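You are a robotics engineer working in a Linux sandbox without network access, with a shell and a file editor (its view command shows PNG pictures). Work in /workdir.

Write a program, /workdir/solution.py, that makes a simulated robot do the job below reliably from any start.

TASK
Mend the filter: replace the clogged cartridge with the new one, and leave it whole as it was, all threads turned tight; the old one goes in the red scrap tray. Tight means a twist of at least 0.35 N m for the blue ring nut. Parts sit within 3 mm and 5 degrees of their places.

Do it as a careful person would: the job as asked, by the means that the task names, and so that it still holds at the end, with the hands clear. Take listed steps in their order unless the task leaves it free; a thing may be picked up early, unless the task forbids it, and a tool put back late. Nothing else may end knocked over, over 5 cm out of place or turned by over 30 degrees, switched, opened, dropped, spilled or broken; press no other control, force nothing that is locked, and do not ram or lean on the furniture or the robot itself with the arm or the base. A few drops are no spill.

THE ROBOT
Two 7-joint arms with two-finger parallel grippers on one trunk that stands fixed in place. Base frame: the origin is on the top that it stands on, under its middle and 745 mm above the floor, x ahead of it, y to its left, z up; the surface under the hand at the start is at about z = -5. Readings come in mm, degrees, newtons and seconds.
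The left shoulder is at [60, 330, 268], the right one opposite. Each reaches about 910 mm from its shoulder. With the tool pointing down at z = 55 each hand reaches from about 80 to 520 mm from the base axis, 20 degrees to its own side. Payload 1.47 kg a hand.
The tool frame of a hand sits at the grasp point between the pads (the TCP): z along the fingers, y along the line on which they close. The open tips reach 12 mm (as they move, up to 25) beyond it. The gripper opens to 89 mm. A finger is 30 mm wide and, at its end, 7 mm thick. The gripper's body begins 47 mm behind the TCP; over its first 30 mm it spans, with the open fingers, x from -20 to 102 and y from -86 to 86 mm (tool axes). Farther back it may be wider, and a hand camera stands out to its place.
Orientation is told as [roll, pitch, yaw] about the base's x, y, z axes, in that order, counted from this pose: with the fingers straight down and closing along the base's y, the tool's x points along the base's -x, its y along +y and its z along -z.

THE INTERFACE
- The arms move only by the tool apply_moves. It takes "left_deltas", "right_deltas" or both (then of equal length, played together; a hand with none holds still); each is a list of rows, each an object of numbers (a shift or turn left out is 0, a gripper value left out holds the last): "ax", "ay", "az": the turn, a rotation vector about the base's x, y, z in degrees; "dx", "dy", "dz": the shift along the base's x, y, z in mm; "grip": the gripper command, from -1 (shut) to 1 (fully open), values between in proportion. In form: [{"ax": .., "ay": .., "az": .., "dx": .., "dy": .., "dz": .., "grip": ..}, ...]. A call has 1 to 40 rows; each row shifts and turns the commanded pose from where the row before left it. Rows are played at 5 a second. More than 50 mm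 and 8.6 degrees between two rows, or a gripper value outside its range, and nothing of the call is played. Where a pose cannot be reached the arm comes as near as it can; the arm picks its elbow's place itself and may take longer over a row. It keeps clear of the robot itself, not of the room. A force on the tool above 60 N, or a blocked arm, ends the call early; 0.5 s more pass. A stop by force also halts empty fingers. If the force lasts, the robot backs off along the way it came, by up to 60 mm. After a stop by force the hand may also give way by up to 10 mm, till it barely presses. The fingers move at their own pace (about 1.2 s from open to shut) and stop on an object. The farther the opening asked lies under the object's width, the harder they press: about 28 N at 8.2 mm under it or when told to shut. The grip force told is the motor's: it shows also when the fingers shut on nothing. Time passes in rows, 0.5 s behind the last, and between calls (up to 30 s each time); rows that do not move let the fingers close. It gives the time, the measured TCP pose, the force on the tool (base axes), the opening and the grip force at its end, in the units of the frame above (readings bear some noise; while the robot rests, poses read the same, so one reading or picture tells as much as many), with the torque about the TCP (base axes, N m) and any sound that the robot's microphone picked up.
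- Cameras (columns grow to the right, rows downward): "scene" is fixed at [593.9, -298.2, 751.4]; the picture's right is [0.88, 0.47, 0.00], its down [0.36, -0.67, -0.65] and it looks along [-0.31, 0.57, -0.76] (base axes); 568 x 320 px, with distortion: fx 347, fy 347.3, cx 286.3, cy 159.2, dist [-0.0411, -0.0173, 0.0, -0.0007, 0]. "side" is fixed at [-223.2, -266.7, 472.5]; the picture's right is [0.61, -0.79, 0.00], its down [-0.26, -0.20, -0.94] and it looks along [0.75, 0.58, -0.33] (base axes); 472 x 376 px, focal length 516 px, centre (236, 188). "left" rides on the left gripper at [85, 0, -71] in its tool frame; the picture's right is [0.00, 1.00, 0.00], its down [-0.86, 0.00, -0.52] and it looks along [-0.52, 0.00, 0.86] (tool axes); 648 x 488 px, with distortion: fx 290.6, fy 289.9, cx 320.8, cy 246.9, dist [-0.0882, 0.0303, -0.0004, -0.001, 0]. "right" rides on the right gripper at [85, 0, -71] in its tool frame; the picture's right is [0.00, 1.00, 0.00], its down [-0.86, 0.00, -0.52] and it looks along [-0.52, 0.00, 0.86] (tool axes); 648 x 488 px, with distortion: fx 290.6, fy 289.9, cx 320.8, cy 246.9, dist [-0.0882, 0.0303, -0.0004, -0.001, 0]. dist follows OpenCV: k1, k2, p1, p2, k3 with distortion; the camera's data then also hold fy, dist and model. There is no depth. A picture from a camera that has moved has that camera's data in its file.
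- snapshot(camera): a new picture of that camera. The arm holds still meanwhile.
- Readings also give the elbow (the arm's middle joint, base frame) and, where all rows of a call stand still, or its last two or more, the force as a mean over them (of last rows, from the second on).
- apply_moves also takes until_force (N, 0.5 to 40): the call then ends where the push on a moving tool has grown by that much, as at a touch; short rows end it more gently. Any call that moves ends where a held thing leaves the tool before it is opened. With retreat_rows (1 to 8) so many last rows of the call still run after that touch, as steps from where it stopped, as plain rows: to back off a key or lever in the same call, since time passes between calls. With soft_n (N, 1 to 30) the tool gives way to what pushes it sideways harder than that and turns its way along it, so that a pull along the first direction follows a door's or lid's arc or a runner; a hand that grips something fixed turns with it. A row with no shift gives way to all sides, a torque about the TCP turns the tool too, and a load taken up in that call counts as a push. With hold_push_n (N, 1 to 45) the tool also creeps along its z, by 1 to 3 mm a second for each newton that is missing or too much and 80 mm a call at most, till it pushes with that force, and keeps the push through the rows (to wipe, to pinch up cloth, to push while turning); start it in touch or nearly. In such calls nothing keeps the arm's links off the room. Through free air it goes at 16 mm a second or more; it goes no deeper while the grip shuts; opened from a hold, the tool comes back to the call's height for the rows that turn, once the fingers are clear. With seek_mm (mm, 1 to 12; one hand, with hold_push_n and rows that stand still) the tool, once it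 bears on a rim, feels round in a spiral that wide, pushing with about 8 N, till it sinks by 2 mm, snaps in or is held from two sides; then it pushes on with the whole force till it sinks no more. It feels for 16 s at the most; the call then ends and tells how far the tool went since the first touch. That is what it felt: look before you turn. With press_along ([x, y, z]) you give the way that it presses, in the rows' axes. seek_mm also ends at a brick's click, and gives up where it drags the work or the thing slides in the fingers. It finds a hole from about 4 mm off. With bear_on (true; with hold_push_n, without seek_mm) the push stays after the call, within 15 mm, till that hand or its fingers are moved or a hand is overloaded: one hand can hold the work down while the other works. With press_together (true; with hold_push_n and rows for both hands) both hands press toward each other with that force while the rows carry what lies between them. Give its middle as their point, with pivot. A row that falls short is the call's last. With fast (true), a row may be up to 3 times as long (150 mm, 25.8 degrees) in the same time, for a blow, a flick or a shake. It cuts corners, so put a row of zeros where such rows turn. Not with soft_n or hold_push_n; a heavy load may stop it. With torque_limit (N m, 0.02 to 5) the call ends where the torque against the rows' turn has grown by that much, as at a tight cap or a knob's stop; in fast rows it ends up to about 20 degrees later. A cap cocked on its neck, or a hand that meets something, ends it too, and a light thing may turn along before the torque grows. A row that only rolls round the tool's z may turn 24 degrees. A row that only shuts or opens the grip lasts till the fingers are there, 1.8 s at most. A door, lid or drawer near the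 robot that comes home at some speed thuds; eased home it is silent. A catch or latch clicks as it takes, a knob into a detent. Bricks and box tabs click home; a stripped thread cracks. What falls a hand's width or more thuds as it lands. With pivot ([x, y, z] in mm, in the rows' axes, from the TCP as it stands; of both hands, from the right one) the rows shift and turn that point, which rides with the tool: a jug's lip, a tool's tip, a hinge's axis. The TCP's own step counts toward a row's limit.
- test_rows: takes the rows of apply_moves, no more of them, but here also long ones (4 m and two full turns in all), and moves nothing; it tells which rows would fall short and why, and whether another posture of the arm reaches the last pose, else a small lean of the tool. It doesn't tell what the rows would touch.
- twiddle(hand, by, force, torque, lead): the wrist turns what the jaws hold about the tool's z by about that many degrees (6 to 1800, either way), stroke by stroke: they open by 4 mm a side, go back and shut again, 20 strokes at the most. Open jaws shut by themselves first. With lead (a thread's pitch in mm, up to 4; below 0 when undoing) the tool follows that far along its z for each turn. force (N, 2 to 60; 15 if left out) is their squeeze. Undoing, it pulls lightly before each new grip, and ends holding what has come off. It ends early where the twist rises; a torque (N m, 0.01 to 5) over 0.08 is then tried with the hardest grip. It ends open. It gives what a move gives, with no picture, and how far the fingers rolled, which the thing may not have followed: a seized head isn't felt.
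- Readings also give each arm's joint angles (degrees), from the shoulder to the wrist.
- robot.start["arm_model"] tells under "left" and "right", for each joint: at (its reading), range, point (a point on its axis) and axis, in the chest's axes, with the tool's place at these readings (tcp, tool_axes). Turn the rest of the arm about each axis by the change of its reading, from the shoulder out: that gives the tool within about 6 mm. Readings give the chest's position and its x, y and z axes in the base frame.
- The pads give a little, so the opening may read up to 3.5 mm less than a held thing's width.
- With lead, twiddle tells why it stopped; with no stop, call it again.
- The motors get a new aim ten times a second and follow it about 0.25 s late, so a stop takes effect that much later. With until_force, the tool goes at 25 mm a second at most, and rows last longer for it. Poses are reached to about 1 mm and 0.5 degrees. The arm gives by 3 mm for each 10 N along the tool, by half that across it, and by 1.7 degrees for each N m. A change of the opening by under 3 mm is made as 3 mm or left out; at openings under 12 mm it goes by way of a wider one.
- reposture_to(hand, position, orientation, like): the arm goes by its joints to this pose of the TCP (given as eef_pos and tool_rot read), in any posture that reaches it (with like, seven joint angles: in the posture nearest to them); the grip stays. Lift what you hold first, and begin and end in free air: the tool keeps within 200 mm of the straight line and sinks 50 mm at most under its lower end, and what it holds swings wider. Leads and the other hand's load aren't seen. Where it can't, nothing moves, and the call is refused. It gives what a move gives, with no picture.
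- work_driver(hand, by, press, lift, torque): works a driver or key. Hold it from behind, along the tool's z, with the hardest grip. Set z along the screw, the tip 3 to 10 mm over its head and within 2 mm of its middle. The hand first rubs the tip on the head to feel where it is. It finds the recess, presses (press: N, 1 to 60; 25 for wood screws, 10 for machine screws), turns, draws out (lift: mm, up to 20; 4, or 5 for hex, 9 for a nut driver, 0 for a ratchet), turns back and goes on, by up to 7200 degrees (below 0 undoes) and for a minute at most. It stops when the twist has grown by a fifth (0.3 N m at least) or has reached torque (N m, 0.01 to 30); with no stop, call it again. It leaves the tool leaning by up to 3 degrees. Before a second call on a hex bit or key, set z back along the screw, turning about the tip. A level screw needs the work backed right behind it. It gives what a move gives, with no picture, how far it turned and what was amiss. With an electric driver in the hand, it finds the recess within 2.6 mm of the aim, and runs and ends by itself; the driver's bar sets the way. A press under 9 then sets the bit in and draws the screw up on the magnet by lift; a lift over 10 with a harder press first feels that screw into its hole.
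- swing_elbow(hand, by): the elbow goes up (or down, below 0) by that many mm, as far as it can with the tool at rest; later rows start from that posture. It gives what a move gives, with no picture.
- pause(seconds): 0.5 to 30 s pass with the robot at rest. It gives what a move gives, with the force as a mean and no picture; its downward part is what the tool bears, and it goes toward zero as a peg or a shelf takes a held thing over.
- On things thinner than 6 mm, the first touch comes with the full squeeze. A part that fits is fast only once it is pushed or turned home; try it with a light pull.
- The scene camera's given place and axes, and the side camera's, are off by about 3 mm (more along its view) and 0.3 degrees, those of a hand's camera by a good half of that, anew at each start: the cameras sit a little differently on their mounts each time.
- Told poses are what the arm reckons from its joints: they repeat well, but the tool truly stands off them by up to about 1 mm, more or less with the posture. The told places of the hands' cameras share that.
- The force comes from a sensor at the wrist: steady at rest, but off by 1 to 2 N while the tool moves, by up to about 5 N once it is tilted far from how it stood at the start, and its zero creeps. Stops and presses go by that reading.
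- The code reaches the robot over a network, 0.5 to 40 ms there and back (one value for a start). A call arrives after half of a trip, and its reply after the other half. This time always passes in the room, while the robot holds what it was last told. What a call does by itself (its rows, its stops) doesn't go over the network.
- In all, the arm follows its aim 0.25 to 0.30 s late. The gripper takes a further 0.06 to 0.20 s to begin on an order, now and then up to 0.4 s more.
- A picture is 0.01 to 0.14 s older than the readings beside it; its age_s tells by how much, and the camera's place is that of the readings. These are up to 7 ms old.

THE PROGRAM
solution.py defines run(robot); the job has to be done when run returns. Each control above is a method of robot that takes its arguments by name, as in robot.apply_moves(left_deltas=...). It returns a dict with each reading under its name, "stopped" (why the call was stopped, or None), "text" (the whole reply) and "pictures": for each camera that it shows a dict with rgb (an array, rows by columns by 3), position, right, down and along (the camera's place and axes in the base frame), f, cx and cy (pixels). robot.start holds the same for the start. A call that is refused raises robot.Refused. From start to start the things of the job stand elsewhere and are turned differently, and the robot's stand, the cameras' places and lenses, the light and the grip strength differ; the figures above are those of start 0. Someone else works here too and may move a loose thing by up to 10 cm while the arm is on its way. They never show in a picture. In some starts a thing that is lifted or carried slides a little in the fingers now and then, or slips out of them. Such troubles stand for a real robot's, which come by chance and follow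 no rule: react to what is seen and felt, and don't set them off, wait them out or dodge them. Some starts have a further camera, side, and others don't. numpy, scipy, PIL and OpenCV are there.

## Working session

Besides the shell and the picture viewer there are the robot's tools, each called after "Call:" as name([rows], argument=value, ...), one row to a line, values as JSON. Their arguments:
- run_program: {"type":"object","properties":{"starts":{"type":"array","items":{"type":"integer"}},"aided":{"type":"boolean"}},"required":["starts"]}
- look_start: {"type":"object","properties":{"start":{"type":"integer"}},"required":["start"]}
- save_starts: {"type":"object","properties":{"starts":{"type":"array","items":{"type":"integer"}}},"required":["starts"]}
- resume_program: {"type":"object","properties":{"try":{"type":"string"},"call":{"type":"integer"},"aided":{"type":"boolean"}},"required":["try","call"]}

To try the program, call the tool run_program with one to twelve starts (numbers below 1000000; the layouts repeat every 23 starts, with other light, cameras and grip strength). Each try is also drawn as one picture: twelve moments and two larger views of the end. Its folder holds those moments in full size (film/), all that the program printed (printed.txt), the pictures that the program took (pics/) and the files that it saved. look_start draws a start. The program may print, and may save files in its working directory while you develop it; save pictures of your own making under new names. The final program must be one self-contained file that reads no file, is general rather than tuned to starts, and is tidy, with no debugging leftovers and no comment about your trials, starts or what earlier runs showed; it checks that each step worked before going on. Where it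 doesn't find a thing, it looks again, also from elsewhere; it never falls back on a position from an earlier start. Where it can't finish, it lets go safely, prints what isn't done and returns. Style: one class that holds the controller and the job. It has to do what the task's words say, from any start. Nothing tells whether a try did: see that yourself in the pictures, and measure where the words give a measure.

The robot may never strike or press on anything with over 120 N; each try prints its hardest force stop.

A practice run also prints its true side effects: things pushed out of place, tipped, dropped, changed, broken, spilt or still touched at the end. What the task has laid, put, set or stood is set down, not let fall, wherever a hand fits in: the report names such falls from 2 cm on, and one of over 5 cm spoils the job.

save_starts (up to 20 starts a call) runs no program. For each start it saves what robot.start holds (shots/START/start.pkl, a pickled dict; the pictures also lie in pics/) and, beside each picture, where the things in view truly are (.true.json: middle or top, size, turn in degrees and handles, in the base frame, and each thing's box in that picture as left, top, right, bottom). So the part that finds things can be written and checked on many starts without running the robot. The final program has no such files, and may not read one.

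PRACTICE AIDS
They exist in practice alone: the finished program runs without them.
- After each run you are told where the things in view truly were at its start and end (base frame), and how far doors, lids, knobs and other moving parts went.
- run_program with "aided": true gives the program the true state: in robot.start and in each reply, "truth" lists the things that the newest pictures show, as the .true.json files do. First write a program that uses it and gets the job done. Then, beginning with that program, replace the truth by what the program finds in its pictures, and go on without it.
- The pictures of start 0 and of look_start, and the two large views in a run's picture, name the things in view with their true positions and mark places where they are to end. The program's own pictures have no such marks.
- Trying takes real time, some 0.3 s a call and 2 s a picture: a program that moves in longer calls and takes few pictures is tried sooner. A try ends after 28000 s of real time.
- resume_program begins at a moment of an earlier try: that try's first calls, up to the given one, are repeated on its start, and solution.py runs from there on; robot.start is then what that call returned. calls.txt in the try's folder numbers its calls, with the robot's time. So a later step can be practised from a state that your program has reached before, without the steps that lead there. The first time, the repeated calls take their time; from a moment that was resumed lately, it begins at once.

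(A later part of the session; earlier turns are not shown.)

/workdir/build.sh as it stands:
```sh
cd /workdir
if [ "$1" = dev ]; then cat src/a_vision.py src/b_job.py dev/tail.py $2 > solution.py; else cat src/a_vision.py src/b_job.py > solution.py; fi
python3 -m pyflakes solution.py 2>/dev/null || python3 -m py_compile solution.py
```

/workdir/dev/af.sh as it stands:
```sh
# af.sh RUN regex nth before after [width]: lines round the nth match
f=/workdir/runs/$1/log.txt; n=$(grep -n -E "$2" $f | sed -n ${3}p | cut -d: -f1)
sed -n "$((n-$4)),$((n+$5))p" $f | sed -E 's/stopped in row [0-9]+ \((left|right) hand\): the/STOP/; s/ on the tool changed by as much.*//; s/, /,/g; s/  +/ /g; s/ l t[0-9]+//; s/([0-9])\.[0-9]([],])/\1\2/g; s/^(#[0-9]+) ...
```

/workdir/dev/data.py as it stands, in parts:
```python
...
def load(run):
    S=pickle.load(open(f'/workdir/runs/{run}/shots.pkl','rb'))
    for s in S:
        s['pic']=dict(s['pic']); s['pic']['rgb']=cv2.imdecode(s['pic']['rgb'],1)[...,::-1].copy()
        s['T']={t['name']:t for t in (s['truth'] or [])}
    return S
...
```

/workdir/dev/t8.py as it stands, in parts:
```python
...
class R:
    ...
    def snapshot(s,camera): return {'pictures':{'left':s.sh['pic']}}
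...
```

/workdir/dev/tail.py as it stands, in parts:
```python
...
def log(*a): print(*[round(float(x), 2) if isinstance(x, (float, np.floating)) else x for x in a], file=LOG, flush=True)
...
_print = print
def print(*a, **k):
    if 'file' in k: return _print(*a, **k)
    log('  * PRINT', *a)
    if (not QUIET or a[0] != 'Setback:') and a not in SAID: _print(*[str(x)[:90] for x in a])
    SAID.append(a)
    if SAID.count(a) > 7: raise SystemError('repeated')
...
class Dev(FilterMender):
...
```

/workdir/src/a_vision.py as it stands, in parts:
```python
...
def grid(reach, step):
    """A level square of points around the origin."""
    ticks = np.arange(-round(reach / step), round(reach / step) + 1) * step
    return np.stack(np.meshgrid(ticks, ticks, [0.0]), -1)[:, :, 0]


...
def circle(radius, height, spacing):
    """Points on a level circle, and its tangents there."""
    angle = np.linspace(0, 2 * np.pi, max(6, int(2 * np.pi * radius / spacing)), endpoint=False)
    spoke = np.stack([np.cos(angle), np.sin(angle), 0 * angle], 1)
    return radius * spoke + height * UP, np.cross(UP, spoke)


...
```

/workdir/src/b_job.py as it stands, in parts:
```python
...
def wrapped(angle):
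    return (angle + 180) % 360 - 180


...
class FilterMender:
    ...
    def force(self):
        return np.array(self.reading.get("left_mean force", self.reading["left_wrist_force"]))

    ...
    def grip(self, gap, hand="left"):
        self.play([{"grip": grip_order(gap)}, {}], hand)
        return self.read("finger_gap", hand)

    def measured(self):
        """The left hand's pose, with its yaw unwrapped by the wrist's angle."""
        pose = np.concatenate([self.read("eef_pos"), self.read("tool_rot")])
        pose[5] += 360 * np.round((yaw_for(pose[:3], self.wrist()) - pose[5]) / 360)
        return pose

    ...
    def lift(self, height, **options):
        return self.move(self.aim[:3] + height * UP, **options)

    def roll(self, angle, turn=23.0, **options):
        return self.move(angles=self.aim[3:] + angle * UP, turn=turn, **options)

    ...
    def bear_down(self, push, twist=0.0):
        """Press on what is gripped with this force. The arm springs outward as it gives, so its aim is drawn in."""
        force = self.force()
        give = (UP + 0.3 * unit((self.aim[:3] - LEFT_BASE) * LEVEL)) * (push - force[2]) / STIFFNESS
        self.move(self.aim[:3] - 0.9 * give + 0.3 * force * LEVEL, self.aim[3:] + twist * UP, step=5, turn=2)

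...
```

```bash
cd /workdir && cat > dev/tt.sh <<'E'
# tt.sh RUN skip n : compact tightening log
awk '/\* tighten/{f=1} f' runs/$1/log.txt | grep -v 'pull_tight l' | sed -E 's/^#([0-9]+) \S*\/([a-z_]+) l t[0-9]+/\1 \2/; s/stopped in row ([0-9]+) \(left hand\): the (\w+).*/STOP\1 \2/; s/, /,/g; s/ gap / g/; s/j357 \S+ \S+/w/; s/bear_down/bd/' | tail -n +$2 | head -$3 | cut -c1-130
E
bash dev/af.sh 024_start34 '\* tighten' 1 5 0 170; bash dev/tt.sh 024_start34 1 75
```

```text
#296 fit/steer [396,61,173] [-0,0,51] F [-0,0,0] T 0.0 gap 49.9 j -19 -1 -89
#297 fit/steer [396,61,171] [-0,0,51] F [-0,0,0] T 0.0 gap 49.9 j -19 -1 -89
#298 fit/lift [396,62,131] [-0,0,51] F [-0,1,0] T -0.01 gap 49.6 j -19 1 -91 STOP force
#299 fit/stir [396,61,129] [-0,0,51] F [-2,2,5] T -0.01 gap 49.6 j -18 1 -91
#300 fit/lift [396,61,129] [-0,0,51] F [-1,0,1] T 0.0 gap 49.6 j -18 1 -91 STOP force
 * tighten 6.57
  * tighten 6.57
301 grip [396.3,61.7,129.8] [-0.2,0.5,51.6] F [-0.9,0.7,0.6] T 0.0 g64.0 w -91
302 roll [396.6,61.7,129.7] [0.0,0.4,-68.3] F [-0.6,0.9,0.7] T -0.01 g64.0 w 150
303 regrip_nut [396.5,61.8,130.7] [0.0,0.4,-68.5] F [-0.8,0.9,0.4] T -0.01 g64.0 w 150
304 grip [396.4,61.7,130.8] [0.0,0.4,-68.5] F [-0.7,0.9,0.6] T -0.01 g49.6 w 150
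305 bd [396.0,62.0,130.8] [0.0,0.4,-68.5] F [-0.8,1.2,5.6] T -0.01 g49.6 w 150
306 tighten [395.8,62.1,129.6] [-0.5,0.4,81.7] F [0.6,-0.1,3.4] T 0.0 g49.6 w -60
307 grip [395.0,62.4,127.4] [-0.1,0.5,81.6] F [-0.3,0.7,1.0] T 0.0 g63.6 w -60
308 roll [395.2,62.5,127.4] [0.1,0.4,-68.4] F [-0.4,0.9,0.5] T 0.0 g63.6 w 151
309 regrip_nut [395.3,62.7,129.4] [0.1,0.4,-68.6] F [-0.5,0.8,0.3] T -0.01 g63.6 w 150
310 grip [395.4,62.8,129.4] [0.2,0.4,-68.6] F [-0.4,0.9,0.5] T -0.01 g49.2 w 150
311 bd [395.4,62.8,129.4] [0.2,0.4,-68.6] F [-0.2,1.1,5.1] T -0.01 g49.2 w 150
312 tighten [395.6,61.1,128.3] [0.1,0.5,81.4] F [0.0,-2.4,2.7] T 0.03 g49.6 w -61
313 grip [395.5,61.1,128.3] [0.1,0.5,81.4] F [-0.3,0.8,0.3] T -0.01 g63.6 w -60
314 roll [395.1,63.4,126.4] [-0.1,0.3,-68.2] F [-0.5,0.7,0.3] T 0.0 g63.6 w 150
315 regrip_nut [395.1,61.3,128.9] [-0.1,0.3,-68.5] F [-0.6,0.6,0.1] T -0.01 g63.6 w 150
316 grip [396.0,61.5,129.1] [0.0,0.3,-68.4] F [0.9,1.3,1.4] T -0.02 g49.6 w 150
317 bd [396.0,61.5,129.0] [0.0,0.2,-68.4] F [0.7,0.8,5.3] T 0.0 g49.6 w 150
318 tighten [395.4,62.5,127.8] [-0.2,0.3,81.7] F [1.1,2.3,4.8] T 0.03 g49.6 w -60
319 grip [395.5,62.5,127.8] [-0.1,0.3,81.7] F [-0.4,0.9,0.8] T 0.0 g63.6 w -60
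320 roll [394.7,62.3,126.1] [-0.1,0.5,-98.5] F [-0.9,0.9,0.4] T -0.01 g63.6 w 121
321 regrip_nut [394.9,62.7,126.2] [0.0,0.4,-98.7] F [-0.4,1.0,0.1] T 0.0 g63.6 w 120
322 grip [395.9,62.5,126.7] [0.0,0.4,-98.7] F [-0.1,0.7,0.5] T -0.01 g49.2 w 120
323 bd [395.8,62.5,126.7] [0.1,0.4,-98.7] F [-0.1,0.7,5.3] T 0.0 g49.2 w 120
324 tighten [395.4,61.7,125.7] [-0.1,0.4,51.4] F [-1.0,-2.5,3.3] T 0.03 g49.2 w -90
325 grip [395.4,61.6,125.7] [-0.1,0.4,51.5] F [-0.6,0.7,0.5] T 0.0 g63.6 w -90
326 roll [394.7,63.5,123.8] [0.2,0.3,-68.2] F [-0.5,0.8,0.1] T -0.01 g63.6 w 151
327 regrip_nut [394.9,61.2,125.9] [0.2,0.3,-68.4] F [-0.6,0.8,0.3] T -0.02 g63.6 w 151
328 grip [395.3,62.3,126.1] [0.2,0.3,-68.4] F [-0.4,1.2,0.4] T 0.0 g49.2 w 151
329 bd [395.3,62.4,126.1] [0.2,0.2,-68.4] F [-0.6,1.2,5.2] T -0.01 g49.2 w 151
330 tighten [395.6,61.7,125.0] [0.1,0.3,81.5] F [0.9,-0.4,3.3] T 0.03 g49.6 w -60
331 grip [394.3,62.6,123.1] [0.1,0.3,81.5] F [-0.3,0.4,1.0] T -0.01 g63.6 w -60
332 roll [394.5,62.6,123.1] [0.0,0.5,-98.3] F [-0.5,0.3,0.4] T -0.01 g63.6 w 121
333 regrip_nut [395.4,62.0,123.6] [0.0,0.5,-98.5] F [-0.6,0.7,0.0] T -0.01 g63.6 w 121
334 grip [395.6,62.1,124.7] [0.0,0.5,-98.5] F [-0.9,1.1,1.5] T -0.02 g49.2 w 121
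335 bd [395.5,62.1,124.7] [0.0,0.5,-98.5] F [-0.2,0.5,5.2] T -0.01 g49.2 w 121
336 tighten [395.3,62.0,123.6] [-0.1,0.5,51.4] F [1.0,-1.0,3.3] T 0.02 g49.2 w -90
337 grip [394.2,62.9,121.7] [-0.1,0.5,51.4] F [-0.2,0.4,1.0] T -0.01 g63.6 w -90
338 roll [394.2,62.7,121.3] [0.0,0.6,-68.4] F [-0.7,0.7,0.2] T -0.01 g63.6 w 151
339 regrip_nut [395.4,62.2,124.8] [0.0,0.5,-68.7] F [-0.6,0.7,0.2] T -0.02 g63.6 w 151
340 grip [395.2,62.9,124.7] [0.0,0.5,-68.7] F [-0.7,0.9,0.7] T -0.01 g49.2 w 150
341 bd [395.2,62.9,124.7] [0.0,0.5,-68.7] F [-1.3,2.8,6.3] T -0.04 g49.2 w 150
342 tighten [395.7,63.0,124.5] [0.0,0.6,-111.4] F [-0.1,1.1,0.8] T -0.26 g49.2 w 108 STOP7 torque
343 bd [395.7,63.0,124.4] [0.1,0.5,-111.4] F [-0.7,1.4,12.2] T -0.25 g49.2 w 108
344 bd [395.7,63.1,124.4] [0.0,0.5,-112.1] F [-1.9,-0.1,15.8] T 0.22 g49.2 w 107
347 bd [395.8,63.1,124.4] [0.0,0.4,-113.7] F [0.5,-0.6,14.7] T 0.23 g49.2 w 106
350 bd [395.8,63.2,124.4] [0.1,0.4,-115.6] F [0.5,-0.3,14.8] T 0.02 g49.6 w 104
353 bd [395.8,63.2,124.4] [0.1,0.4,-117.0] F [-0.4,0.5,16.9] T 0.03 g49.6 w 102
356 bd [395.8,63.2,124.4] [0.2,0.4,-118.5] F [-0.3,0.2,16.9] T 0.02 g49.6 w 101
359 bd [395.9,63.1,124.4] [0.2,0.5,-123.5] F [0.6,-0.5,14.9] T 0.05 g49.6 w 96
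362 bd [396.0,63.0,124.3] [0.3,0.6,-128.4] F [0.9,-0.7,14.9] T 0.08 g49.2 w 91
365 bd [396.0,62.9,124.3] [0.2,0.7,-133.3] F [-0.2,-0.2,17.0] T -0.03 g49.2 w 86
368 bd [395.6,63.1,124.3] [0.2,0.7,-133.6] F [1.4,-1.1,1.8] T 0.05 g49.2 w 86
  * borne 0.22
369 grip [394.9,63.7,123.5] [-0.1,0.5,-133.6] F [-0.0,0.2,0.7] T -0.01 g63.6 w 86
370 roll [395.0,63.5,123.6] [0.0,0.4,-73.5] F [-0.6,0.6,0.4] T -0.01 g63.6 w 146
371 regrip_nut [395.9,63.4,124.8] [0.0,0.4,-73.6] F [-0.6,0.5,0.3] T -0.02 g63.6 w 146
372 grip [394.4,62.9,124.9] [-0.1,0.5,-73.7] F [-2.8,0.9,2.2] T 0.0 g49.6 w 145
373 bd [394.4,62.9,124.9] [-0.2,0.5,-73.8] F [-3.0,0.4,6.1] T -0.02 g49.6 w 145
374 tighten [394.5,63.7,124.8] [-0.1,0.4,-77.2] F [-2.3,0.9,3.4] T -0.3 g49.2 w 142 STOP3 torque
375 bd [394.9,62.8,124.7] [-0.1,0.1,-77.0] F [-1.0,-0.2,10.4] T 0.3 g49.2 w 142
376 bd [394.4,62.7,124.7] [0.0,0.0,-78.0] F [-1.1,-0.9,13.7] T 0.33 g49.2 w 141
379 bd [394.3,62.7,124.4] [0.2,0.0,-79.2] F [-2.2,0.4,17.9] T 0.43 g49.6 w 140
382 bd [394.2,62.9,124.2] [0.2,-0.1,-81.0] F [-2.3,0.5,15.6] T 0.11 g49.6 w 138
385 bd [393.4,63.3,124.2] [0.2,-0.1,-82.4] F [-0.2,-0.1,13.4] T 0.25 g49.6 w 136
388 bd [393.1,63.5,124.1] [0.2,-0.3,-84.1] F [-2.0,0.2,15.5] T 0.23 g49.6 w 135
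391 bd [393.0,63.6,124.0] [0.3,0.0,-85.3] F [-0.3,0.5,14.9] T 0.13 g49.6 w 134
394 bd [392.5,63.2,124.0] [0.2,0.1,-87.0] F [-0.5,1.9,15.7] T 0.21 g49.6 w 132
397 bd [392.2,63.4,123.9] [0.3,0.0,-88.4] F [-1.4,0.0,14.0] T 0.21 g49.6 w 131
400 bd [392.0,63.6,123.8] [0.2,0.0,-89.8] F [-2.1,0.6,15.7] T 0.2 g49.6 w 129
403 bd [391.0,64.2,123.7] [0.2,-0.1,-91.6] F [-1.1,0.8,13.8] T 0.26 g49.6 w 127
406 bd [390.5,64.3,123.6] [0.3,0.2,-96.2] F [-1.1,-0.3,13.9] T 0.11 g49.6 w 123
409 bd [391.2,64.3,123.7] [0.2,0.2,-101.4] F [-1.4,1.8,14.3] T 0.19 g49.6 w 118
412 bd [390.0,65.0,123.4] [0.3,0.1,-103.2] F [0.3,0.1,11.7] T 0.26 g49.6 w 116
415 bd [389.8,65.2,123.4] [0.3,0.3,-104.4] F [-0.6,1.1,14.1] T 0.2 g49.6 w 115
```

```bash
cd /workdir && cat > dev/tq.py <<'E'
import re,sys,numpy as np
import matplotlib; matplotlib.use('Agg'); import matplotlib.pyplot as plt
runs=sys.argv[1:]
fig,ax=plt.subplots(len(runs),1,figsize=(15,2.8*len(runs)),squeeze=False)
for a,r in zip(ax[:,0],runs):
    R=[];f=0
    for l in open(f'runs/{r}/log.txt'):
        if 'tighten' in l and 'torque' in l: f=1
        m=re.match(r'#(\d+) (\S*tighten\S*) l t\d+ (\[.*?\]) (\[.*?\]) F (\[.*?\]) T (\S+) gap (\S+) j357 \S+ \S+ (\S+)',l)
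        if m and f: R.append([int(m[1]),*eval(m[3]),*eval(m[5]),float(m[6]),float(m[7]),float(m[8]),'regrip' in m[2]])
    R=np.array(R,float); n=R[:,0]
    a.plot(n,R[:,7],'k.-',lw=.5,label='T'); a.plot(n,R[:,6]/40,'r',label='Fz/40'); a.plot(n,R[:,9]/200,'g',label='wrist/200')
    a.plot(n,np.linalg.norm(R[:,1:3]-R[0,1:3],axis=1)/100,'b',label='moved/100'); a.plot(n,(R[:,3]-R[0,3])/20,'m',label='dz/20'); a.plot(n[R[:,10]>0],0*n[R[:,10]>0],'co'); a.grid(); a.set_title(r,fontsize=8)
a.legend(fontsize=7,ncol=5); plt.tight_layout(); plt.savefig('v.png',dpi=80)
E
python3 dev/tq.py 024_start34 024_start41 024_start37 024_start43
```

```text
Traceback (most recent call last):
  File "/workdir/dev/tq.py", line 2, in <module>
    import matplotlib; matplotlib.use('Agg'); import matplotlib.pyplot as plt
    ^^^^^^^^^^^^^^^^^
ModuleNotFoundError: No module named 'matplotlib'
```

View /workdir/v.png

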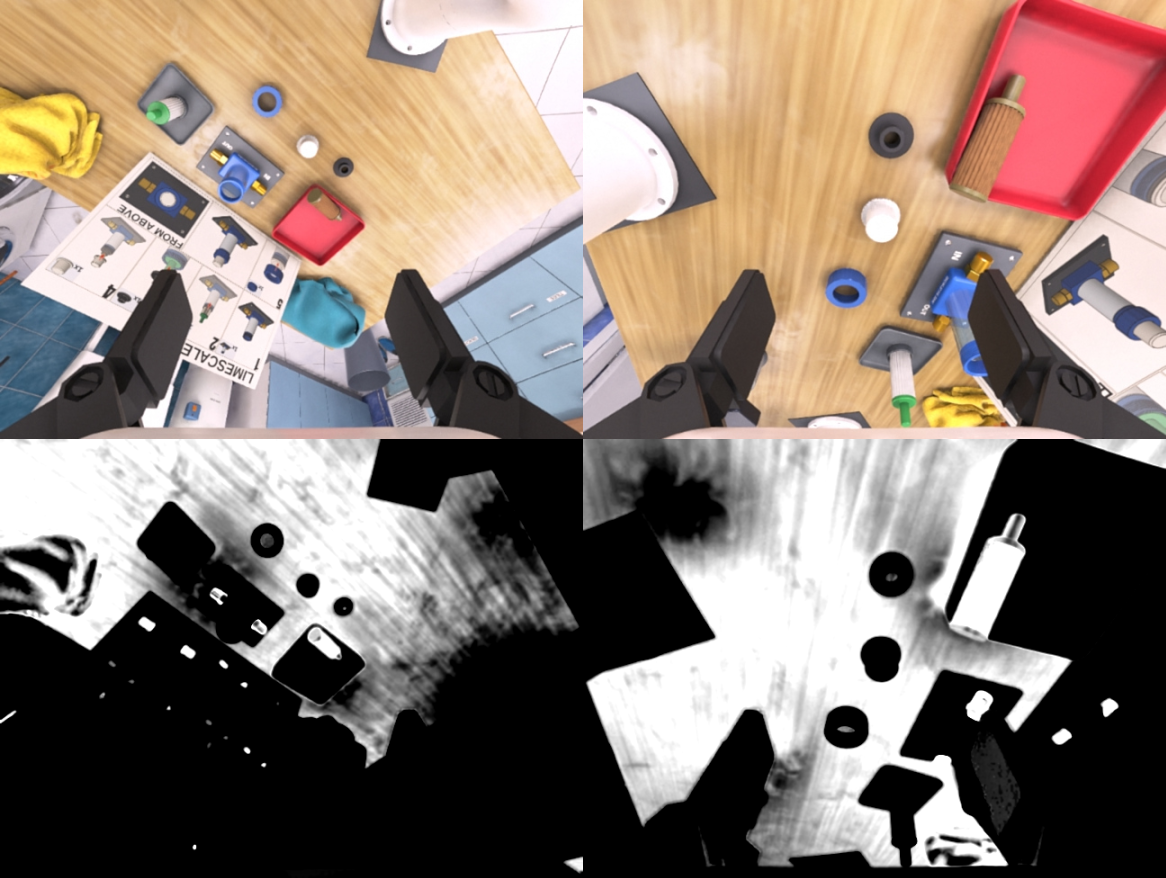

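```bash
cd /workdir && cat > dev/tq.py <<'E'
import re,sys,numpy as np,cv2
ims=[]
for r in sys.argv[1:]:
    R=[];f=0
    for l in open(f'runs/{r}/log.txt'):
        if 'tighten' in l and 'torque' in l: f=1
        m=re.match(r'#(\d+) (\S*tighten\S*) l t\d+ (\[.*?\]) (\[.*?\]) F (\[.*?\]) T (\S+) gap (\S+) j357 \S+ \S+ (\S+)',l)
        if m and f: R.append([int(m[1]),*eval(m[3]),*eval(m[5]),float(m[6]),float(m[7]),float(m[8]),'regrip' in m[2]])
    R=np.array(R,float); n=R[:,0]; W,H=1200,190
    im=np.full((H,W,3),255,np.uint8); X=30+(n-n[0])*min(8,(W-40)/(n[-1]-n[0])); Y=lambda v:125-np.asarray(v)*130
    for v in (-.35,0,.35,.7): cv2.line(im,(28,int(Y(v))),(W,int(Y(v))),(200,200,200)); cv2.putText(im,str(v),(0,int(Y(v))),0,.35,(0,0,0))
    for v,c in ((R[:,6]/40,(0,0,255)),(R[:,9]/200,(0,160,0)),(np.linalg.norm(R[:,1:3]-R[0,1:3],axis=1)/100,(255,0,0)),((R[:,3]-R[0,3])/20,(255,0,255)),(R[:,7],(0,0,0))):
        cv2.polylines(im,[np.c_[X,Y(v)].astype(np.int32)],False,c,1,cv2.LINE_AA)
    for x in X[R[:,10]>0]: cv2.circle(im,(int(x),125),3,(200,200,0),-1)
    cv2.putText(im,f'{r} {int(n[0])}-{int(n[-1])}',(W-200,12),0,.45,(0,0,0)); ims.append(im)
cv2.imwrite('v.png',np.vstack(ims))
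E
python3 dev/tq.py 024_start34 024_start41 024_start37 024_start43
```

```text
(no output)
```

View /workdir/v.png

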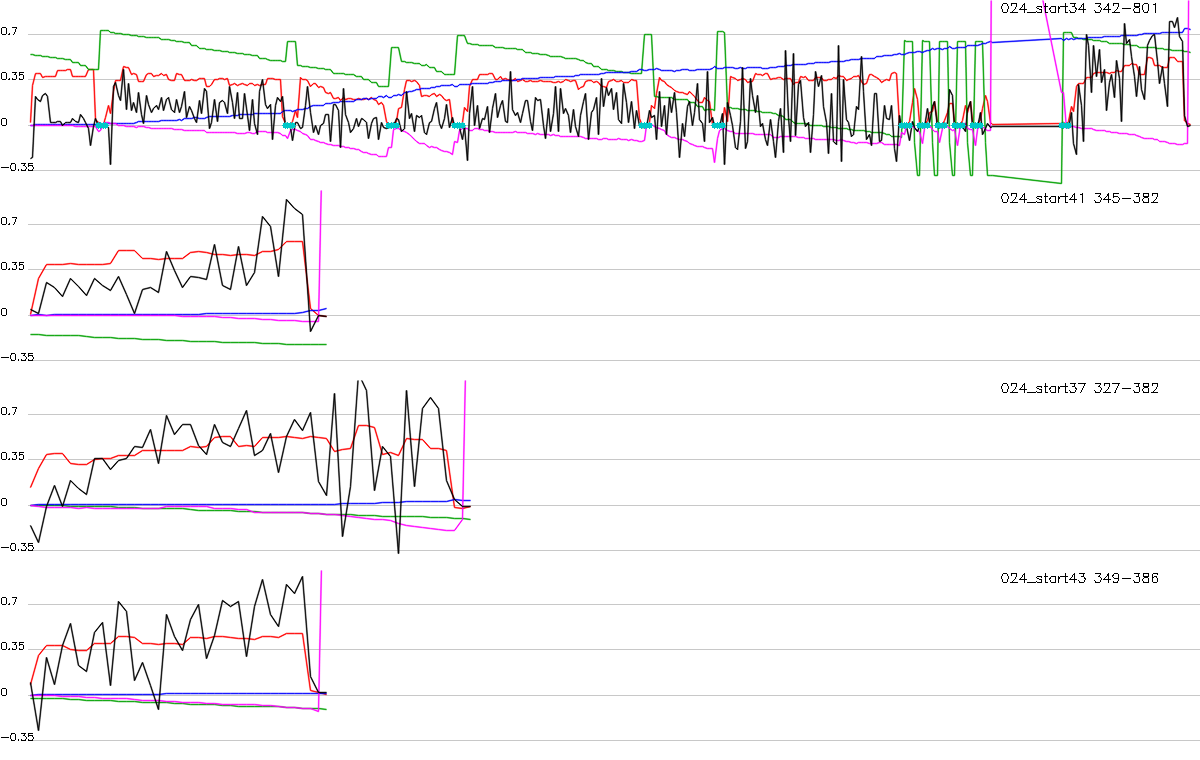

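```bash
cd /workdir; ls dev old; grep -l twiddle runs/*/solution.py | head -20; ls runs | wc -l; ls runs | head -30
```

```text
dev:
L.sh
af.sh
base.py
data.py
e1.py
e2.py
e3.py
e4.py
e5.py
e6.py
e7.py
e8.py
e9.py
ed.py
ev.sh
lg.sh
ll.sh
mont.py
solution_015.py
t1.py
t10.py
t11.py
t12.py
t2.py
t3.py
t4.py
t5.py
t6.py
t7.py
t8.py
t9.py
tail.py
tq.py
tt.sh
v1.py
v1_dev.py
x1.py
x2.py
x3.py

old:
a_vision.py
b_job.py
b_job_v2b.py
runs/003_start0/solution.py
runs/004_start0/solution.py
runs/006_start0/solution.py
runs/006_start14/solution.py
runs/006_start21/solution.py
runs/007_start0/solution.py
runs/007_start14/solution.py
runs/007_start21/solution.py
runs/010_start0/solution.py
runs/010_start11/solution.py
runs/010_start12/solution.py
runs/010_start13/solution.py
runs/010_start15/solution.py
runs/010_start19/solution.py
runs/010_start21/solution.py
runs/010_start5/solution.py
81
003_start0
004_start0
005_start0
006_start0
006_start14
006_start21
007_start0
007_start14
007_start21
008_start0
009_start0
010_start0
010_start11
010_start12
010_start13
010_start15
010_start19
010_start21
010_start5
011_start0
012_start11
013_start13
013_start15
013_start21
013_start23
014_start23
015_start24
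015_start25
015_start26
015_start27
```

```bash
cd /workdir && cat dev/x2.py | head -50; grep -h -i -B1 -A3 twiddle runs/010_start11/log.txt runs/010_start11/printed.txt runs/007_start0/printed.txt 2>/dev/null | head -20 | cut -c1-400; python3 - <<'E'
import pickle
S=pickle.load(open('runs/024_start34/shots.pkl','rb'))
print([t for t in S[-1]['truth'] if 'nut' in t['name']])
E
```

```text
def mend(s):
    s.prepare(); s.survey(); s.grasp(s.pile_with(NECK)); s.unload()
    s.grip(70); s.lift(-40, step=2, until_force=5)
    for push in (22, 40):
        s.bear_down(push); s.bear_down(push); T = []
        for _ in range(6):
            s.bear_down(push, -2); T.append(s.reading['left_torque'][2])
        print(push, s.force(), T)
    s.lift(60)
Dev.mend = mend
grip nut t 25.7 [396.7, 61.7, 122.6] [0.0, -0.1, 51.5] F [-0.12, 0.28, 0.44] T [-0.04, 0.03, 0.01] gap 50.8 27.2 j7 -89.9 cmd [397.0, 62.0, 122.2, 0.0, 0.0, 51.5] 
twiddle t 88.8 [396.4, 62.1, 126.1] [0.6, 0.0, -68.4] F [-0.27, 0.01, 0.21] T [0.01, -0.01, 0.0] gap 75.2 0.0 j7 151.0 cmd [396.4, 62.1, 126.1, 0.6, 0.0, 291.6] ['fingers rolled: -781.0', 'strokes: 6']
twiddle t 136.0 [397.0, 62.4, 135.3] [-0.3, 0.0, -68.3] F [-0.2, -0.1, -0.4] T [0.01, -0.02, -0.01] gap 49.5 27.1 j7 149.9 cmd [397.0, 62.4, 135.3, -0.3, 0.0, 291.7] ['fingers rolled: -540.0', 'strokes: 4', 'stopped: it has come off its thread and is still held']
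held nut t 138.7 [397.1, 62.3, 190.2] [-0.3, 0.0, -68.2] F [-0.3, -0.2, -0.2] T [0.03, -0.04, 0.0] gap 49.5 26.9 j7 148.8 cmd [397.0, 62.4, 190.3, 0.0, 0.0, 291.7] 
      new cartridge [291.0, -105.0, 51.0] [33.0, 33.0, 104.0] -137.0 0 [-2.0, 103.0]
      white filter dome [396.0, 62.0, 125.0] [41.0, 41.0, 30.0] -117.0 0 [110.0, 141.0]
--
      black seal disc [398.0, 61.0, 115.0] [41.0, 41.0, 17.0] -113.0 0 [106.0, 123.0]
twiddle t 410.5 [397.3, 61.7, 123.8] [-0.3, -0.9, -8.6] F [-0.24, -0.16, 0.19] T [0.01, -0.03, 0.01] gap 73.6 0.0 j7 -149.6 cmd [397.3, 61.7, 123.8, -0.3, -0.9, -8.6] ['fingers rolled: 960.0', 'strokes: 6']
twiddled t 410.5 [397.3, 61.7, 123.8] [-0.3, -0.9, -8.6] F [-0.24, -0.16, 0.19] T [0.01, -0.03, 0.01] gap 73.6 0.0 j7 -149.6 cmd [397.3, 61.7, 123.8, -0.3, -0.9, -8.6] ['fingers rolled: 960.0', 'strokes: 6']
      new cartridge [398.0, 61.0, 80.0] [33.0, 33.0, 104.0] -112.0 1 [27.0, 132.0]
      white filter dome [397.0, 62.0, 125.0] [41.0, 41.0, 30.0] -116.0 0 [110.0, 141.0]
      blue ring nut [397.0, 62.0, 110.0] [51.0, 51.0, 20.0] 7.0 0 [100.0, 120.0]
--
      black seal disc [398.0, 61.0, 115.0] [41.0, 41.0, 17.0] -114.0 0 [106.0, 123.0]
twiddle t 477.2 [396.8, 60.9, 116.0] [-0.7, 0.0, -8.7] F [-0.38, 0.03, -0.82] T [0.04, -0.05, 0.01] gap 73.9 0.2 j7 -150.2 cmd [396.8, 60.9, 116.0, -0.7, 0.0, -8.7] ['fingers rolled: 900.0', 'strokes: 6']
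twiddled t 477.2 [396.8, 60.9, 116.0] [-0.7, 0.0, -8.7] F [-0.38, 0.03, -0.82] T [0.04, -0.05, 0.01] gap 73.9 0.2 j7 -150.2 cmd [396.8, 60.9, 116.0, -0.7, 0.0, -8.7] ['fingers rolled: 900.0', 'strokes: 6']
      new cartridge [398.0, 61.0, 80.0] [33.0, 33.0, 104.0] 113.0 1 [27.0, 132.0]
      white filter dome [399.0, 61.0, 125.0] [41.0, 41.0, 30.0] 109.0 0 [110.0, 140.0]
      blue ring nut [398.0, 61.0, 108.0] [51.0, 51.0, 20.0] -125.0 0 [98.0, 118.0]
[{'name': 'blue ring nut', 'centre': [329.0, 96.0, 108.0], 'size': [51.0, 51.0, 20.0], 'yaw': -31.0, 'tilt': 0, 'foot_top_z': [98.0, 118.0]}]
```

```bash
cd /workdir && cat > dev/x4.py <<'E'

def tr(s):
    T = {t['name']: t for t in s.robot.snapshot(camera='left')['truth']}
    n, f, d = T['blue ring nut'], T['limescale filter'], T['white filter dome']
    return 'rel %d filt %d dome %d' % (wrapped(n['yaw'] - f['yaw']), f['yaw'], wrapped(d['yaw'] - f['yaw'])), [int(x) for x in f['centre'][:2]], [int(a - b) for a, b in zip(d['centre'], f['centre'])]
def mend(s):
    s.aim = s.measured()
    s.bear_down(15)
    for i in range(32):
        s.roll(-3 if i else -20, turn=3)
        R = [s.reading] + [s.robot.pause(seconds=.5) for _ in range(3)]
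        _print('%.0f' % R[-1]['left_tool_rot'][2], R[-1]['left_eef_pos'][2], '%.0f' % s.force()[2], *['%.2f' % r['left_torque'][2] for r in R], *tr(s))
Dev.mend = mend
E
./build.sh dev dev/x4.py
```

```text
(no output)
```

Call:
resume_program(try="024_start34", call=341, aided=true)

```text
start 34: the program ran to its end; ended at 767 s after 161 calls; force stops 0; side effects: filter nut is still touched; picture: runs/025_start34/film.png
truly, at the start (base frame, mm): new cartridge middle [291.0, -105.0, 51.0], turned -137.0 degrees; white filter dome middle [397.0, 62.0, 125.0], turned -122.0 degrees; blue ring nut middle [397.0, 62.0, 108.0], turned -122.0 degrees; clogged cartridge middle [397.0, 62.0, 79.0], turned -122.0 degrees; filter scrap top [441.0, 282.0, -2.0], turned -106.0 degrees; limescale filter leaflet middle [568.0, -32.0, 127.0], turned -121.0 degrees; spares tray middle [291.0, -105.0, 2.0], turned -137.0 degrees; yellow t-shirt middle [380.0, -329.0, 30.0], its own corners (two of the hem, then the upper outer ends) [[314.0, -282.0, -4.0], [388.0, -307.0, -4.0], [342.0, -421.0, -4.0], [368.0, -235.0, -3.0]], the middle of its top edge [430.0, -423.0, -4.0], 17% lying open; limescale filter middle [397.0, 62.0, 51.0], turned -122.0 degrees; red scrap tray middle [441.0, 282.0, 9.0], turned -106.0 degrees
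truly, at the end (base frame, mm): new cartridge middle [395.0, 63.0, 79.0], turned -153.0 degrees; white filter dome middle [395.0, 64.0, 125.0], turned -159.0 degrees; blue ring nut middle [395.0, 64.0, 108.0], turned 45.0 degrees; clogged cartridge middle [440.0, 282.0, 51.0], turned -90.0 degrees; filter scrap top [441.0, 282.0, -2.0], turned -106.0 degrees; limescale filter middle [395.0, 64.0, 51.0], turned -160.0 degrees; limescale filter leaflet middle [568.0, -32.0, 127.0], turned -121.0 degrees; spares tray middle [291.0, -105.0, 2.0], turned -137.0 degrees; red scrap tray middle [441.0, 282.0, 9.0], turned -106.0 degrees; yellow t-shirt middle [380.0, -329.0, 30.0], its own corners (two of the hem, then the upper outer ends) [[314.0, -282.0, -4.0], [388.0, -307.0, -4.0], [342.0, -421.0, -4.0], [368.0, -235.0, -3.0]], the middle of its top edge [430.0, -423.0, -4.0], 17% lying open
0.05 rel -104 filt -123 dome 2 [395, 62] [0, 0, 74]
-95 124.5 14 0.01 0.02 0.02 0.01 rel -107 filt -123 dome 2 [395, 62] [0, 0, 74]
-98 124.5 14 0.02 0.00 0.01 0.00 rel -110 filt -123 dome 2 [395, 62] [0, 0, 74]
-100 124.5 14 0.07 0.04 0.05 0.01 rel -112 filt -123 dome 2 [395, 62] [0, 0, 74]
-103 124.4 11 0.14 0.14 0.14 0.15 rel -115 filt -123 dome 2 [395, 62] [0, 0, 74]
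-106 124.4 11 0.18 0.18 0.17 0.17 rel -118 filt -123 dome 2 [395, 62] [0, 0, 74]
-109 124.4 11 0.21 0.21 0.22 0.21 rel -121 filt -123 dome 2 [395, 62] [0, 0, 74]
-112 124.4 11 0.24 0.25 0.25 0.24 rel -124 filt -123 dome 2 [395, 62] [0, 0, 74]
-116 124.4 11 0.02 0.03 0.02 0.02 rel -127 filt -123 dome 2 [395, 62] [0, 0, 74]
-119 124.4 11 0.04 0.03 0.03 0.03 rel -130 filt -123 dome 2 [395, 62] [0, 0, 74]
-122 124.3 10 0.04 0.03 0.03 0.03 rel -133 filt -123 dome 2 [395, 62] [0, 0, 74]
-125 124.3 10 0.05 0.04 0.04 0.03 rel -137 filt -123 dome 2 [395, 62] [0, 0, 74]
-128 124.3 11 0.13 0.11 0.08 0.08 rel -139 filt -123 dome 2 [395, 62] [0, 0, 74]
-130 124.2 10 0.18 0.17 0.08 0.09 rel -142 filt -123 dome 2 [395, 62] [0, 0, 74]
-133 124.2 10 -0.07 0.02 0.14 0.14 rel -145 filt -123 dome 2 [395, 62] [0, 0, 74]
-136 124.2 11 0.24 0.24 0.11 0.17 rel -148 filt -124 dome 2 [394, 62] [0, 0, 74]
-140 124.4 12 0.21 0.18 0.24 0.11 rel -149 filt -125 dome 2 [393, 63] [0, 0, 74]
-143 124.1 12 -0.15 0.03 -0.09 0.08 rel -150 filt -127 dome 2 [394, 63] [0, 0, 74]
-146 124.0 12 0.29 0.02 -0.09 -0.15 rel -151 filt -129 dome 1 [394, 63] [0, 1, 74]
-148 124.1 12 -0.07 0.12 0.23 -0.04 rel -152 filt -131 dome 1 [394, 64] [0, 0, 74]
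-152 124.0 12 0.38 -0.01 0.14 -0.01 rel -152 filt -134 dome 2 [395, 64] [-1, 0, 74]
-154 124.0 11 0.27 0.10 0.18 0.03 rel -153 filt -136 dome 1 [394, 64] [0, 0, 74]
-157 124.0 12 0.29 0.21 -0.10 0.19 rel -153 filt -139 dome 2 [394, 64] [0, 0, 74]
-160 123.8 11 0.19 0.07 0.04 0.12 rel -153 filt -142 dome 2 [395, 64] [-1, 0, 74]
-164 123.7 11 0.32 0.26 0.05 0.05 rel -154 filt -144 dome 1 [395, 64] [-1, 0, 74]
-166 123.7 11 -0.07 0.10 0.02 0.04 rel -154 filt -147 dome 2 [395, 64] [-1, 0, 74]
-169 123.7 11 0.36 -0.16 -0.01 0.14 rel -155 filt -149 dome 1 [396, 64] [0, 0, 74]
-172 123.5 9 0.07 0.13 0.05 0.39 rel -154 filt -152 dome 2 [396, 64] [-1, 0, 74]
-176 123.1 10 -0.07 0.36 -0.07 0.11 rel -154 filt -155 dome 2 [395, 63] [0, 0, 74]
-178 122.8 10 0.29 -0.01 0.27 -0.05 rel -154 filt -158 dome 2 [395, 64] [0, 0, 74]
178 122.5 9 0.27 -0.02 0.08 0.11 rel -155 filt -160 dome 1 [395, 64] [0, 0, 74]
```

```bash
cd /workdir && cat > dev/x4.py <<'E'

def tr(s):
    T = {t['name']: t for t in s.robot.snapshot(camera='left')['truth']}
    n, f, d = T['blue ring nut'], T['limescale filter'], T['white filter dome']
    return 'rel %d f %d' % (wrapped(n['yaw'] - f['yaw']), f['yaw'])
def show(s):
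    R = [s.reading] + [s.robot.pause(seconds=.5) for _ in range(2)]
    _print('%.0f' % R[-1]['left_tool_rot'][2], R[-1]['left_eef_pos'][2], '%.0f' % s.force()[2], *['%.2f' % r['left_torque'][2] for r in R], tr(s))
def mend(s):
    s.aim = s.measured()
    s.bear_down(15)
    s.roll(-62, turn=3); show(s)
    for i in range(9):
        s.roll(4, turn=4); show(s)
    s.bear_down(25)
    for i in range(17):
        s.bear_down(25, -4); show(s)
Dev.mend = mend
E
./build.sh dev dev/x4.py
```

```text
(no output)
```

Call:
resume_program(try="024_start34", call=341, aided=true)

```text
start 34: the program ran to its end; ended at 726 s after 110 calls; force stops 0; side effects: filter nut is still touched; picture: runs/026_start34/film.png
truly, at the start (base frame, mm): new cartridge middle [291.0, -105.0, 51.0], turned -137.0 degrees; white filter dome middle [397.0, 62.0, 125.0], turned -122.0 degrees; blue ring nut middle [397.0, 62.0, 108.0], turned -122.0 degrees; clogged cartridge middle [397.0, 62.0, 79.0], turned -122.0 degrees; filter scrap top [441.0, 282.0, -2.0], turned -106.0 degrees; limescale filter leaflet middle [568.0, -32.0, 127.0], turned -121.0 degrees; spares tray middle [291.0, -105.0, 2.0], turned -137.0 degrees; yellow t-shirt middle [380.0, -329.0, 30.0], its own corners (two of the hem, then the upper outer ends) [[314.0, -282.0, -4.0], [388.0, -307.0, -4.0], [342.0, -421.0, -4.0], [368.0, -235.0, -3.0]], the middle of its top edge [430.0, -423.0, -4.0], 17% lying open; limescale filter middle [397.0, 62.0, 51.0], turned -122.0 degrees; red scrap tray middle [441.0, 282.0, 9.0], turned -106.0 degrees
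truly, at the end (base frame, mm): new cartridge middle [392.0, 62.0, 79.0], turned -125.0 degrees; white filter dome middle [392.0, 63.0, 125.0], turned -132.0 degrees; blue ring nut middle [392.0, 63.0, 108.0], turned 68.0 degrees; clogged cartridge middle [440.0, 282.0, 51.0], turned -90.0 degrees; filter scrap top [441.0, 282.0, -2.0], turned -106.0 degrees; limescale filter middle [392.0, 63.0, 51.0], turned -133.0 degrees; limescale filter leaflet middle [568.0, -32.0, 127.0], turned -121.0 degrees; spares tray middle [291.0, -105.0, 2.0], turned -137.0 degrees; red scrap tray middle [441.0, 282.0, 9.0], turned -106.0 degrees; yellow t-shirt middle [380.0, -329.0, 30.0], its own corners (two of the hem, then the upper outer ends) [[314.0, -282.0, -4.0], [388.0, -307.0, -4.0], [342.0, -421.0, -4.0], [368.0, -235.0, -3.0]], the middle of its top edge [430.0, -423.0, -4.0], 17% lying open
-130 124.5 11 0.20 0.13 0.12 rel -142 f -123
-127 124.5 11 -0.11 -0.10 -0.09 rel -139 f -123
-123 124.5 11 -0.07 -0.08 -0.07 rel -135 f -123
-119 124.6 11 -0.05 -0.05 -0.06 rel -131 f -123
-115 124.6 11 -0.06 -0.05 -0.05 rel -127 f -123
-111 124.6 12 -0.28 -0.27 -0.26 rel -123 f -123
-107 124.5 11 -0.23 -0.21 -0.22 rel -120 f -122
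-103 124.6 12 -0.17 -0.15 -0.08 rel -116 f -122
-99 124.6 13 -0.02 0.01 0.01 rel -112 f -122
-95 124.6 12 -0.06 -0.05 -0.06 rel -108 f -122
-99 124.5 24 0.01 0.01 -0.03 rel -112 f -122
-103 124.5 24 0.01 0.07 -0.03 rel -115 f -122
-106 124.5 24 0.16 0.16 0.11 rel -118 f -123
-110 124.4 26 0.20 0.18 0.21 rel -122 f -123
-115 124.4 24 0.02 0.01 0.01 rel -126 f -123
-119 124.4 24 0.04 0.03 0.01 rel -130 f -123
-122 124.3 27 0.04 0.02 0.01 rel -134 f -123
-126 124.3 24 0.07 0.03 0.04 rel -138 f -123
-130 124.3 27 0.17 0.18 0.14 rel -142 f -123
-135 124.2 23 0.10 0.24 0.21 rel -146 f -123
-138 123.7 26 0.44 0.25 0.15 rel -150 f -123
-142 123.1 24 0.70 0.49 0.49 rel -152 f -124
-146 122.6 24 0.83 0.36 0.37 rel -155 f -125
-149 122.4 23 0.74 0.53 0.70 rel -157 f -126
-153 122.4 27 1.11 1.00 0.77 rel -158 f -128
-157 121.9 23 0.95 0.64 0.58 rel -158 f -131
-161 121.2 25 0.87 0.95 0.58 rel -159 f -133
```

```bash
cd /workdir
for r in runs/01[6-9]* runs/02[0-4]*; do [ -f $r/log.txt ] && echo -n "$(basename $r): $(grep -h borne $r/log.txt | awk '{print $3}' | tr '\n' ' ')| "; done; python3 dev/tq.py 018_start25 018_start31 022_start26 022_start28 022_start33
```

```text
017_start24: | 017_start25: | 017_start27: | 017_start31: | 017_start32: | 017_start33: | 018_start25: | 018_start31: | 019_start31: | 020_start24: | 020_start26: | 020_start27: | 020_start28: | 020_start29: | 020_start33: | 021_start24: | 021_start26: | 021_start27: | 021_start28: | 021_start29: 0.7 | 021_start33: | 022_start24: 0.72 | 022_start26: 0.7 | 022_start27: | 022_start28: 0.53 | 022_start30: | 022_start33: 0.7 | 024_start34: 0.22 0.28 0.12 0.07 0.26 0.12 0.2 0.74 | 024_start37: 0.74 | 024_start39: 0.72 | 024_start41: 0.75 | 024_start43: 0.73 | 
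```

View /workdir/v.png

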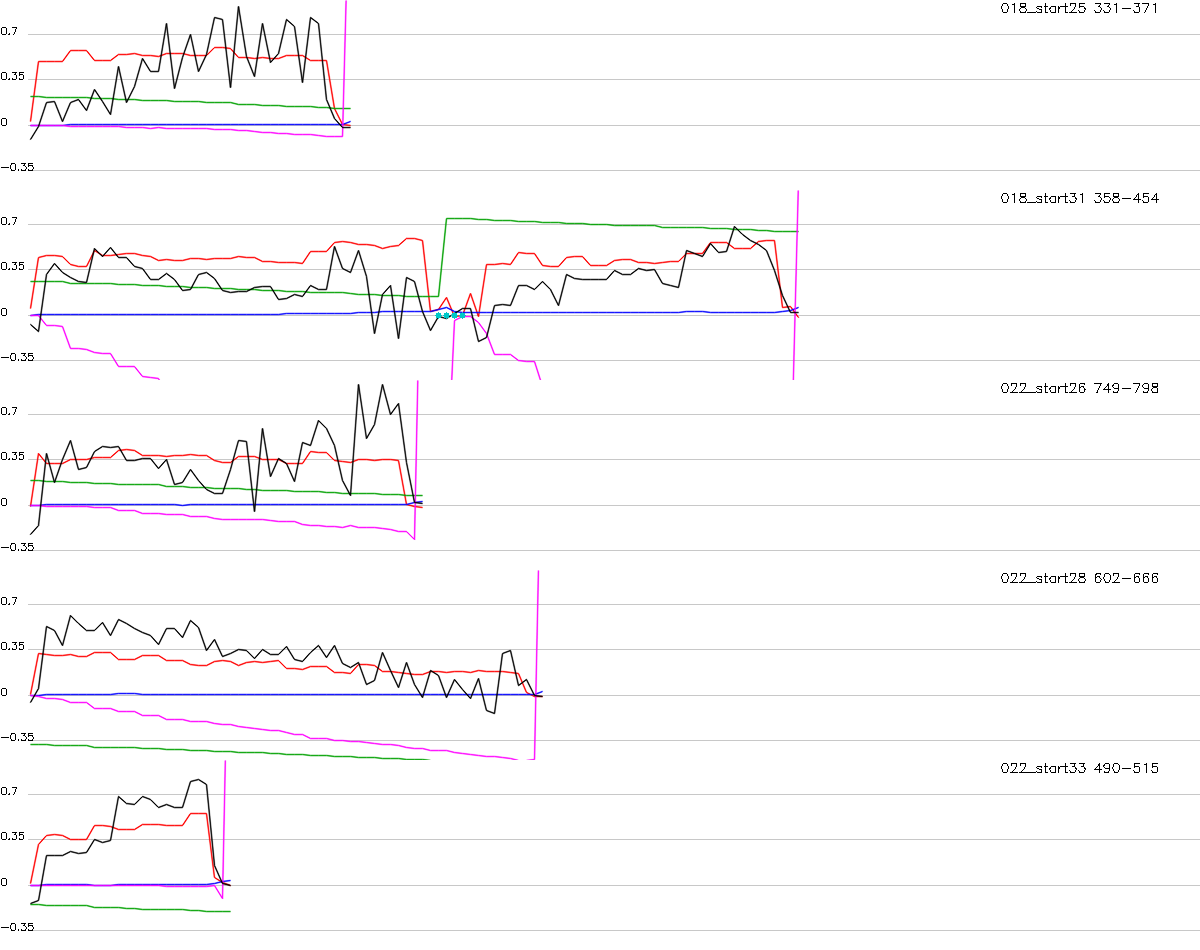

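```bash
cd /workdir && cat > dev/x4.py <<'E'

def tr(s):
    T = {t['name']: t for t in s.robot.snapshot(camera='scene')['truth']}
    if 'blue ring nut' not in T: T.update({t['name']: t for t in s.robot.snapshot(camera='left')['truth']})
    n, f, d = T['blue ring nut'], T['limescale filter'], T.get('white filter dome', {'yaw': 0})
    return 'rel %d f %d d %d' % (wrapped(n['yaw'] - f['yaw']), f['yaw'], d['yaw'])
def show(s):
    R = [s.reading] + [s.robot.pause(seconds=.5) for _ in range(2)]
    _print('%.0f' % R[-1]['left_tool_rot'][2], *R[-1]['left_eef_pos'], s.force().round(), R[-1]['left_finger_gap'], *['%.2f' % r['left_torque'][2] for r in R], tr(s))
def mend(s):
    s.aim = s.measured()
    s.bear_down(0); show(s)
    s.grip(64); s.lift(-40, step=2, until_force=5); show(s)
    s.grip(0); show(s)
    s.bear_down(35); show(s)
    s.roll(-30, turn=4)
    for i in range(17):
        s.bear_down(35, -4); show(s)
Dev.mend = mend
E
./build.sh dev dev/x4.py
```

```text
(no output)
```

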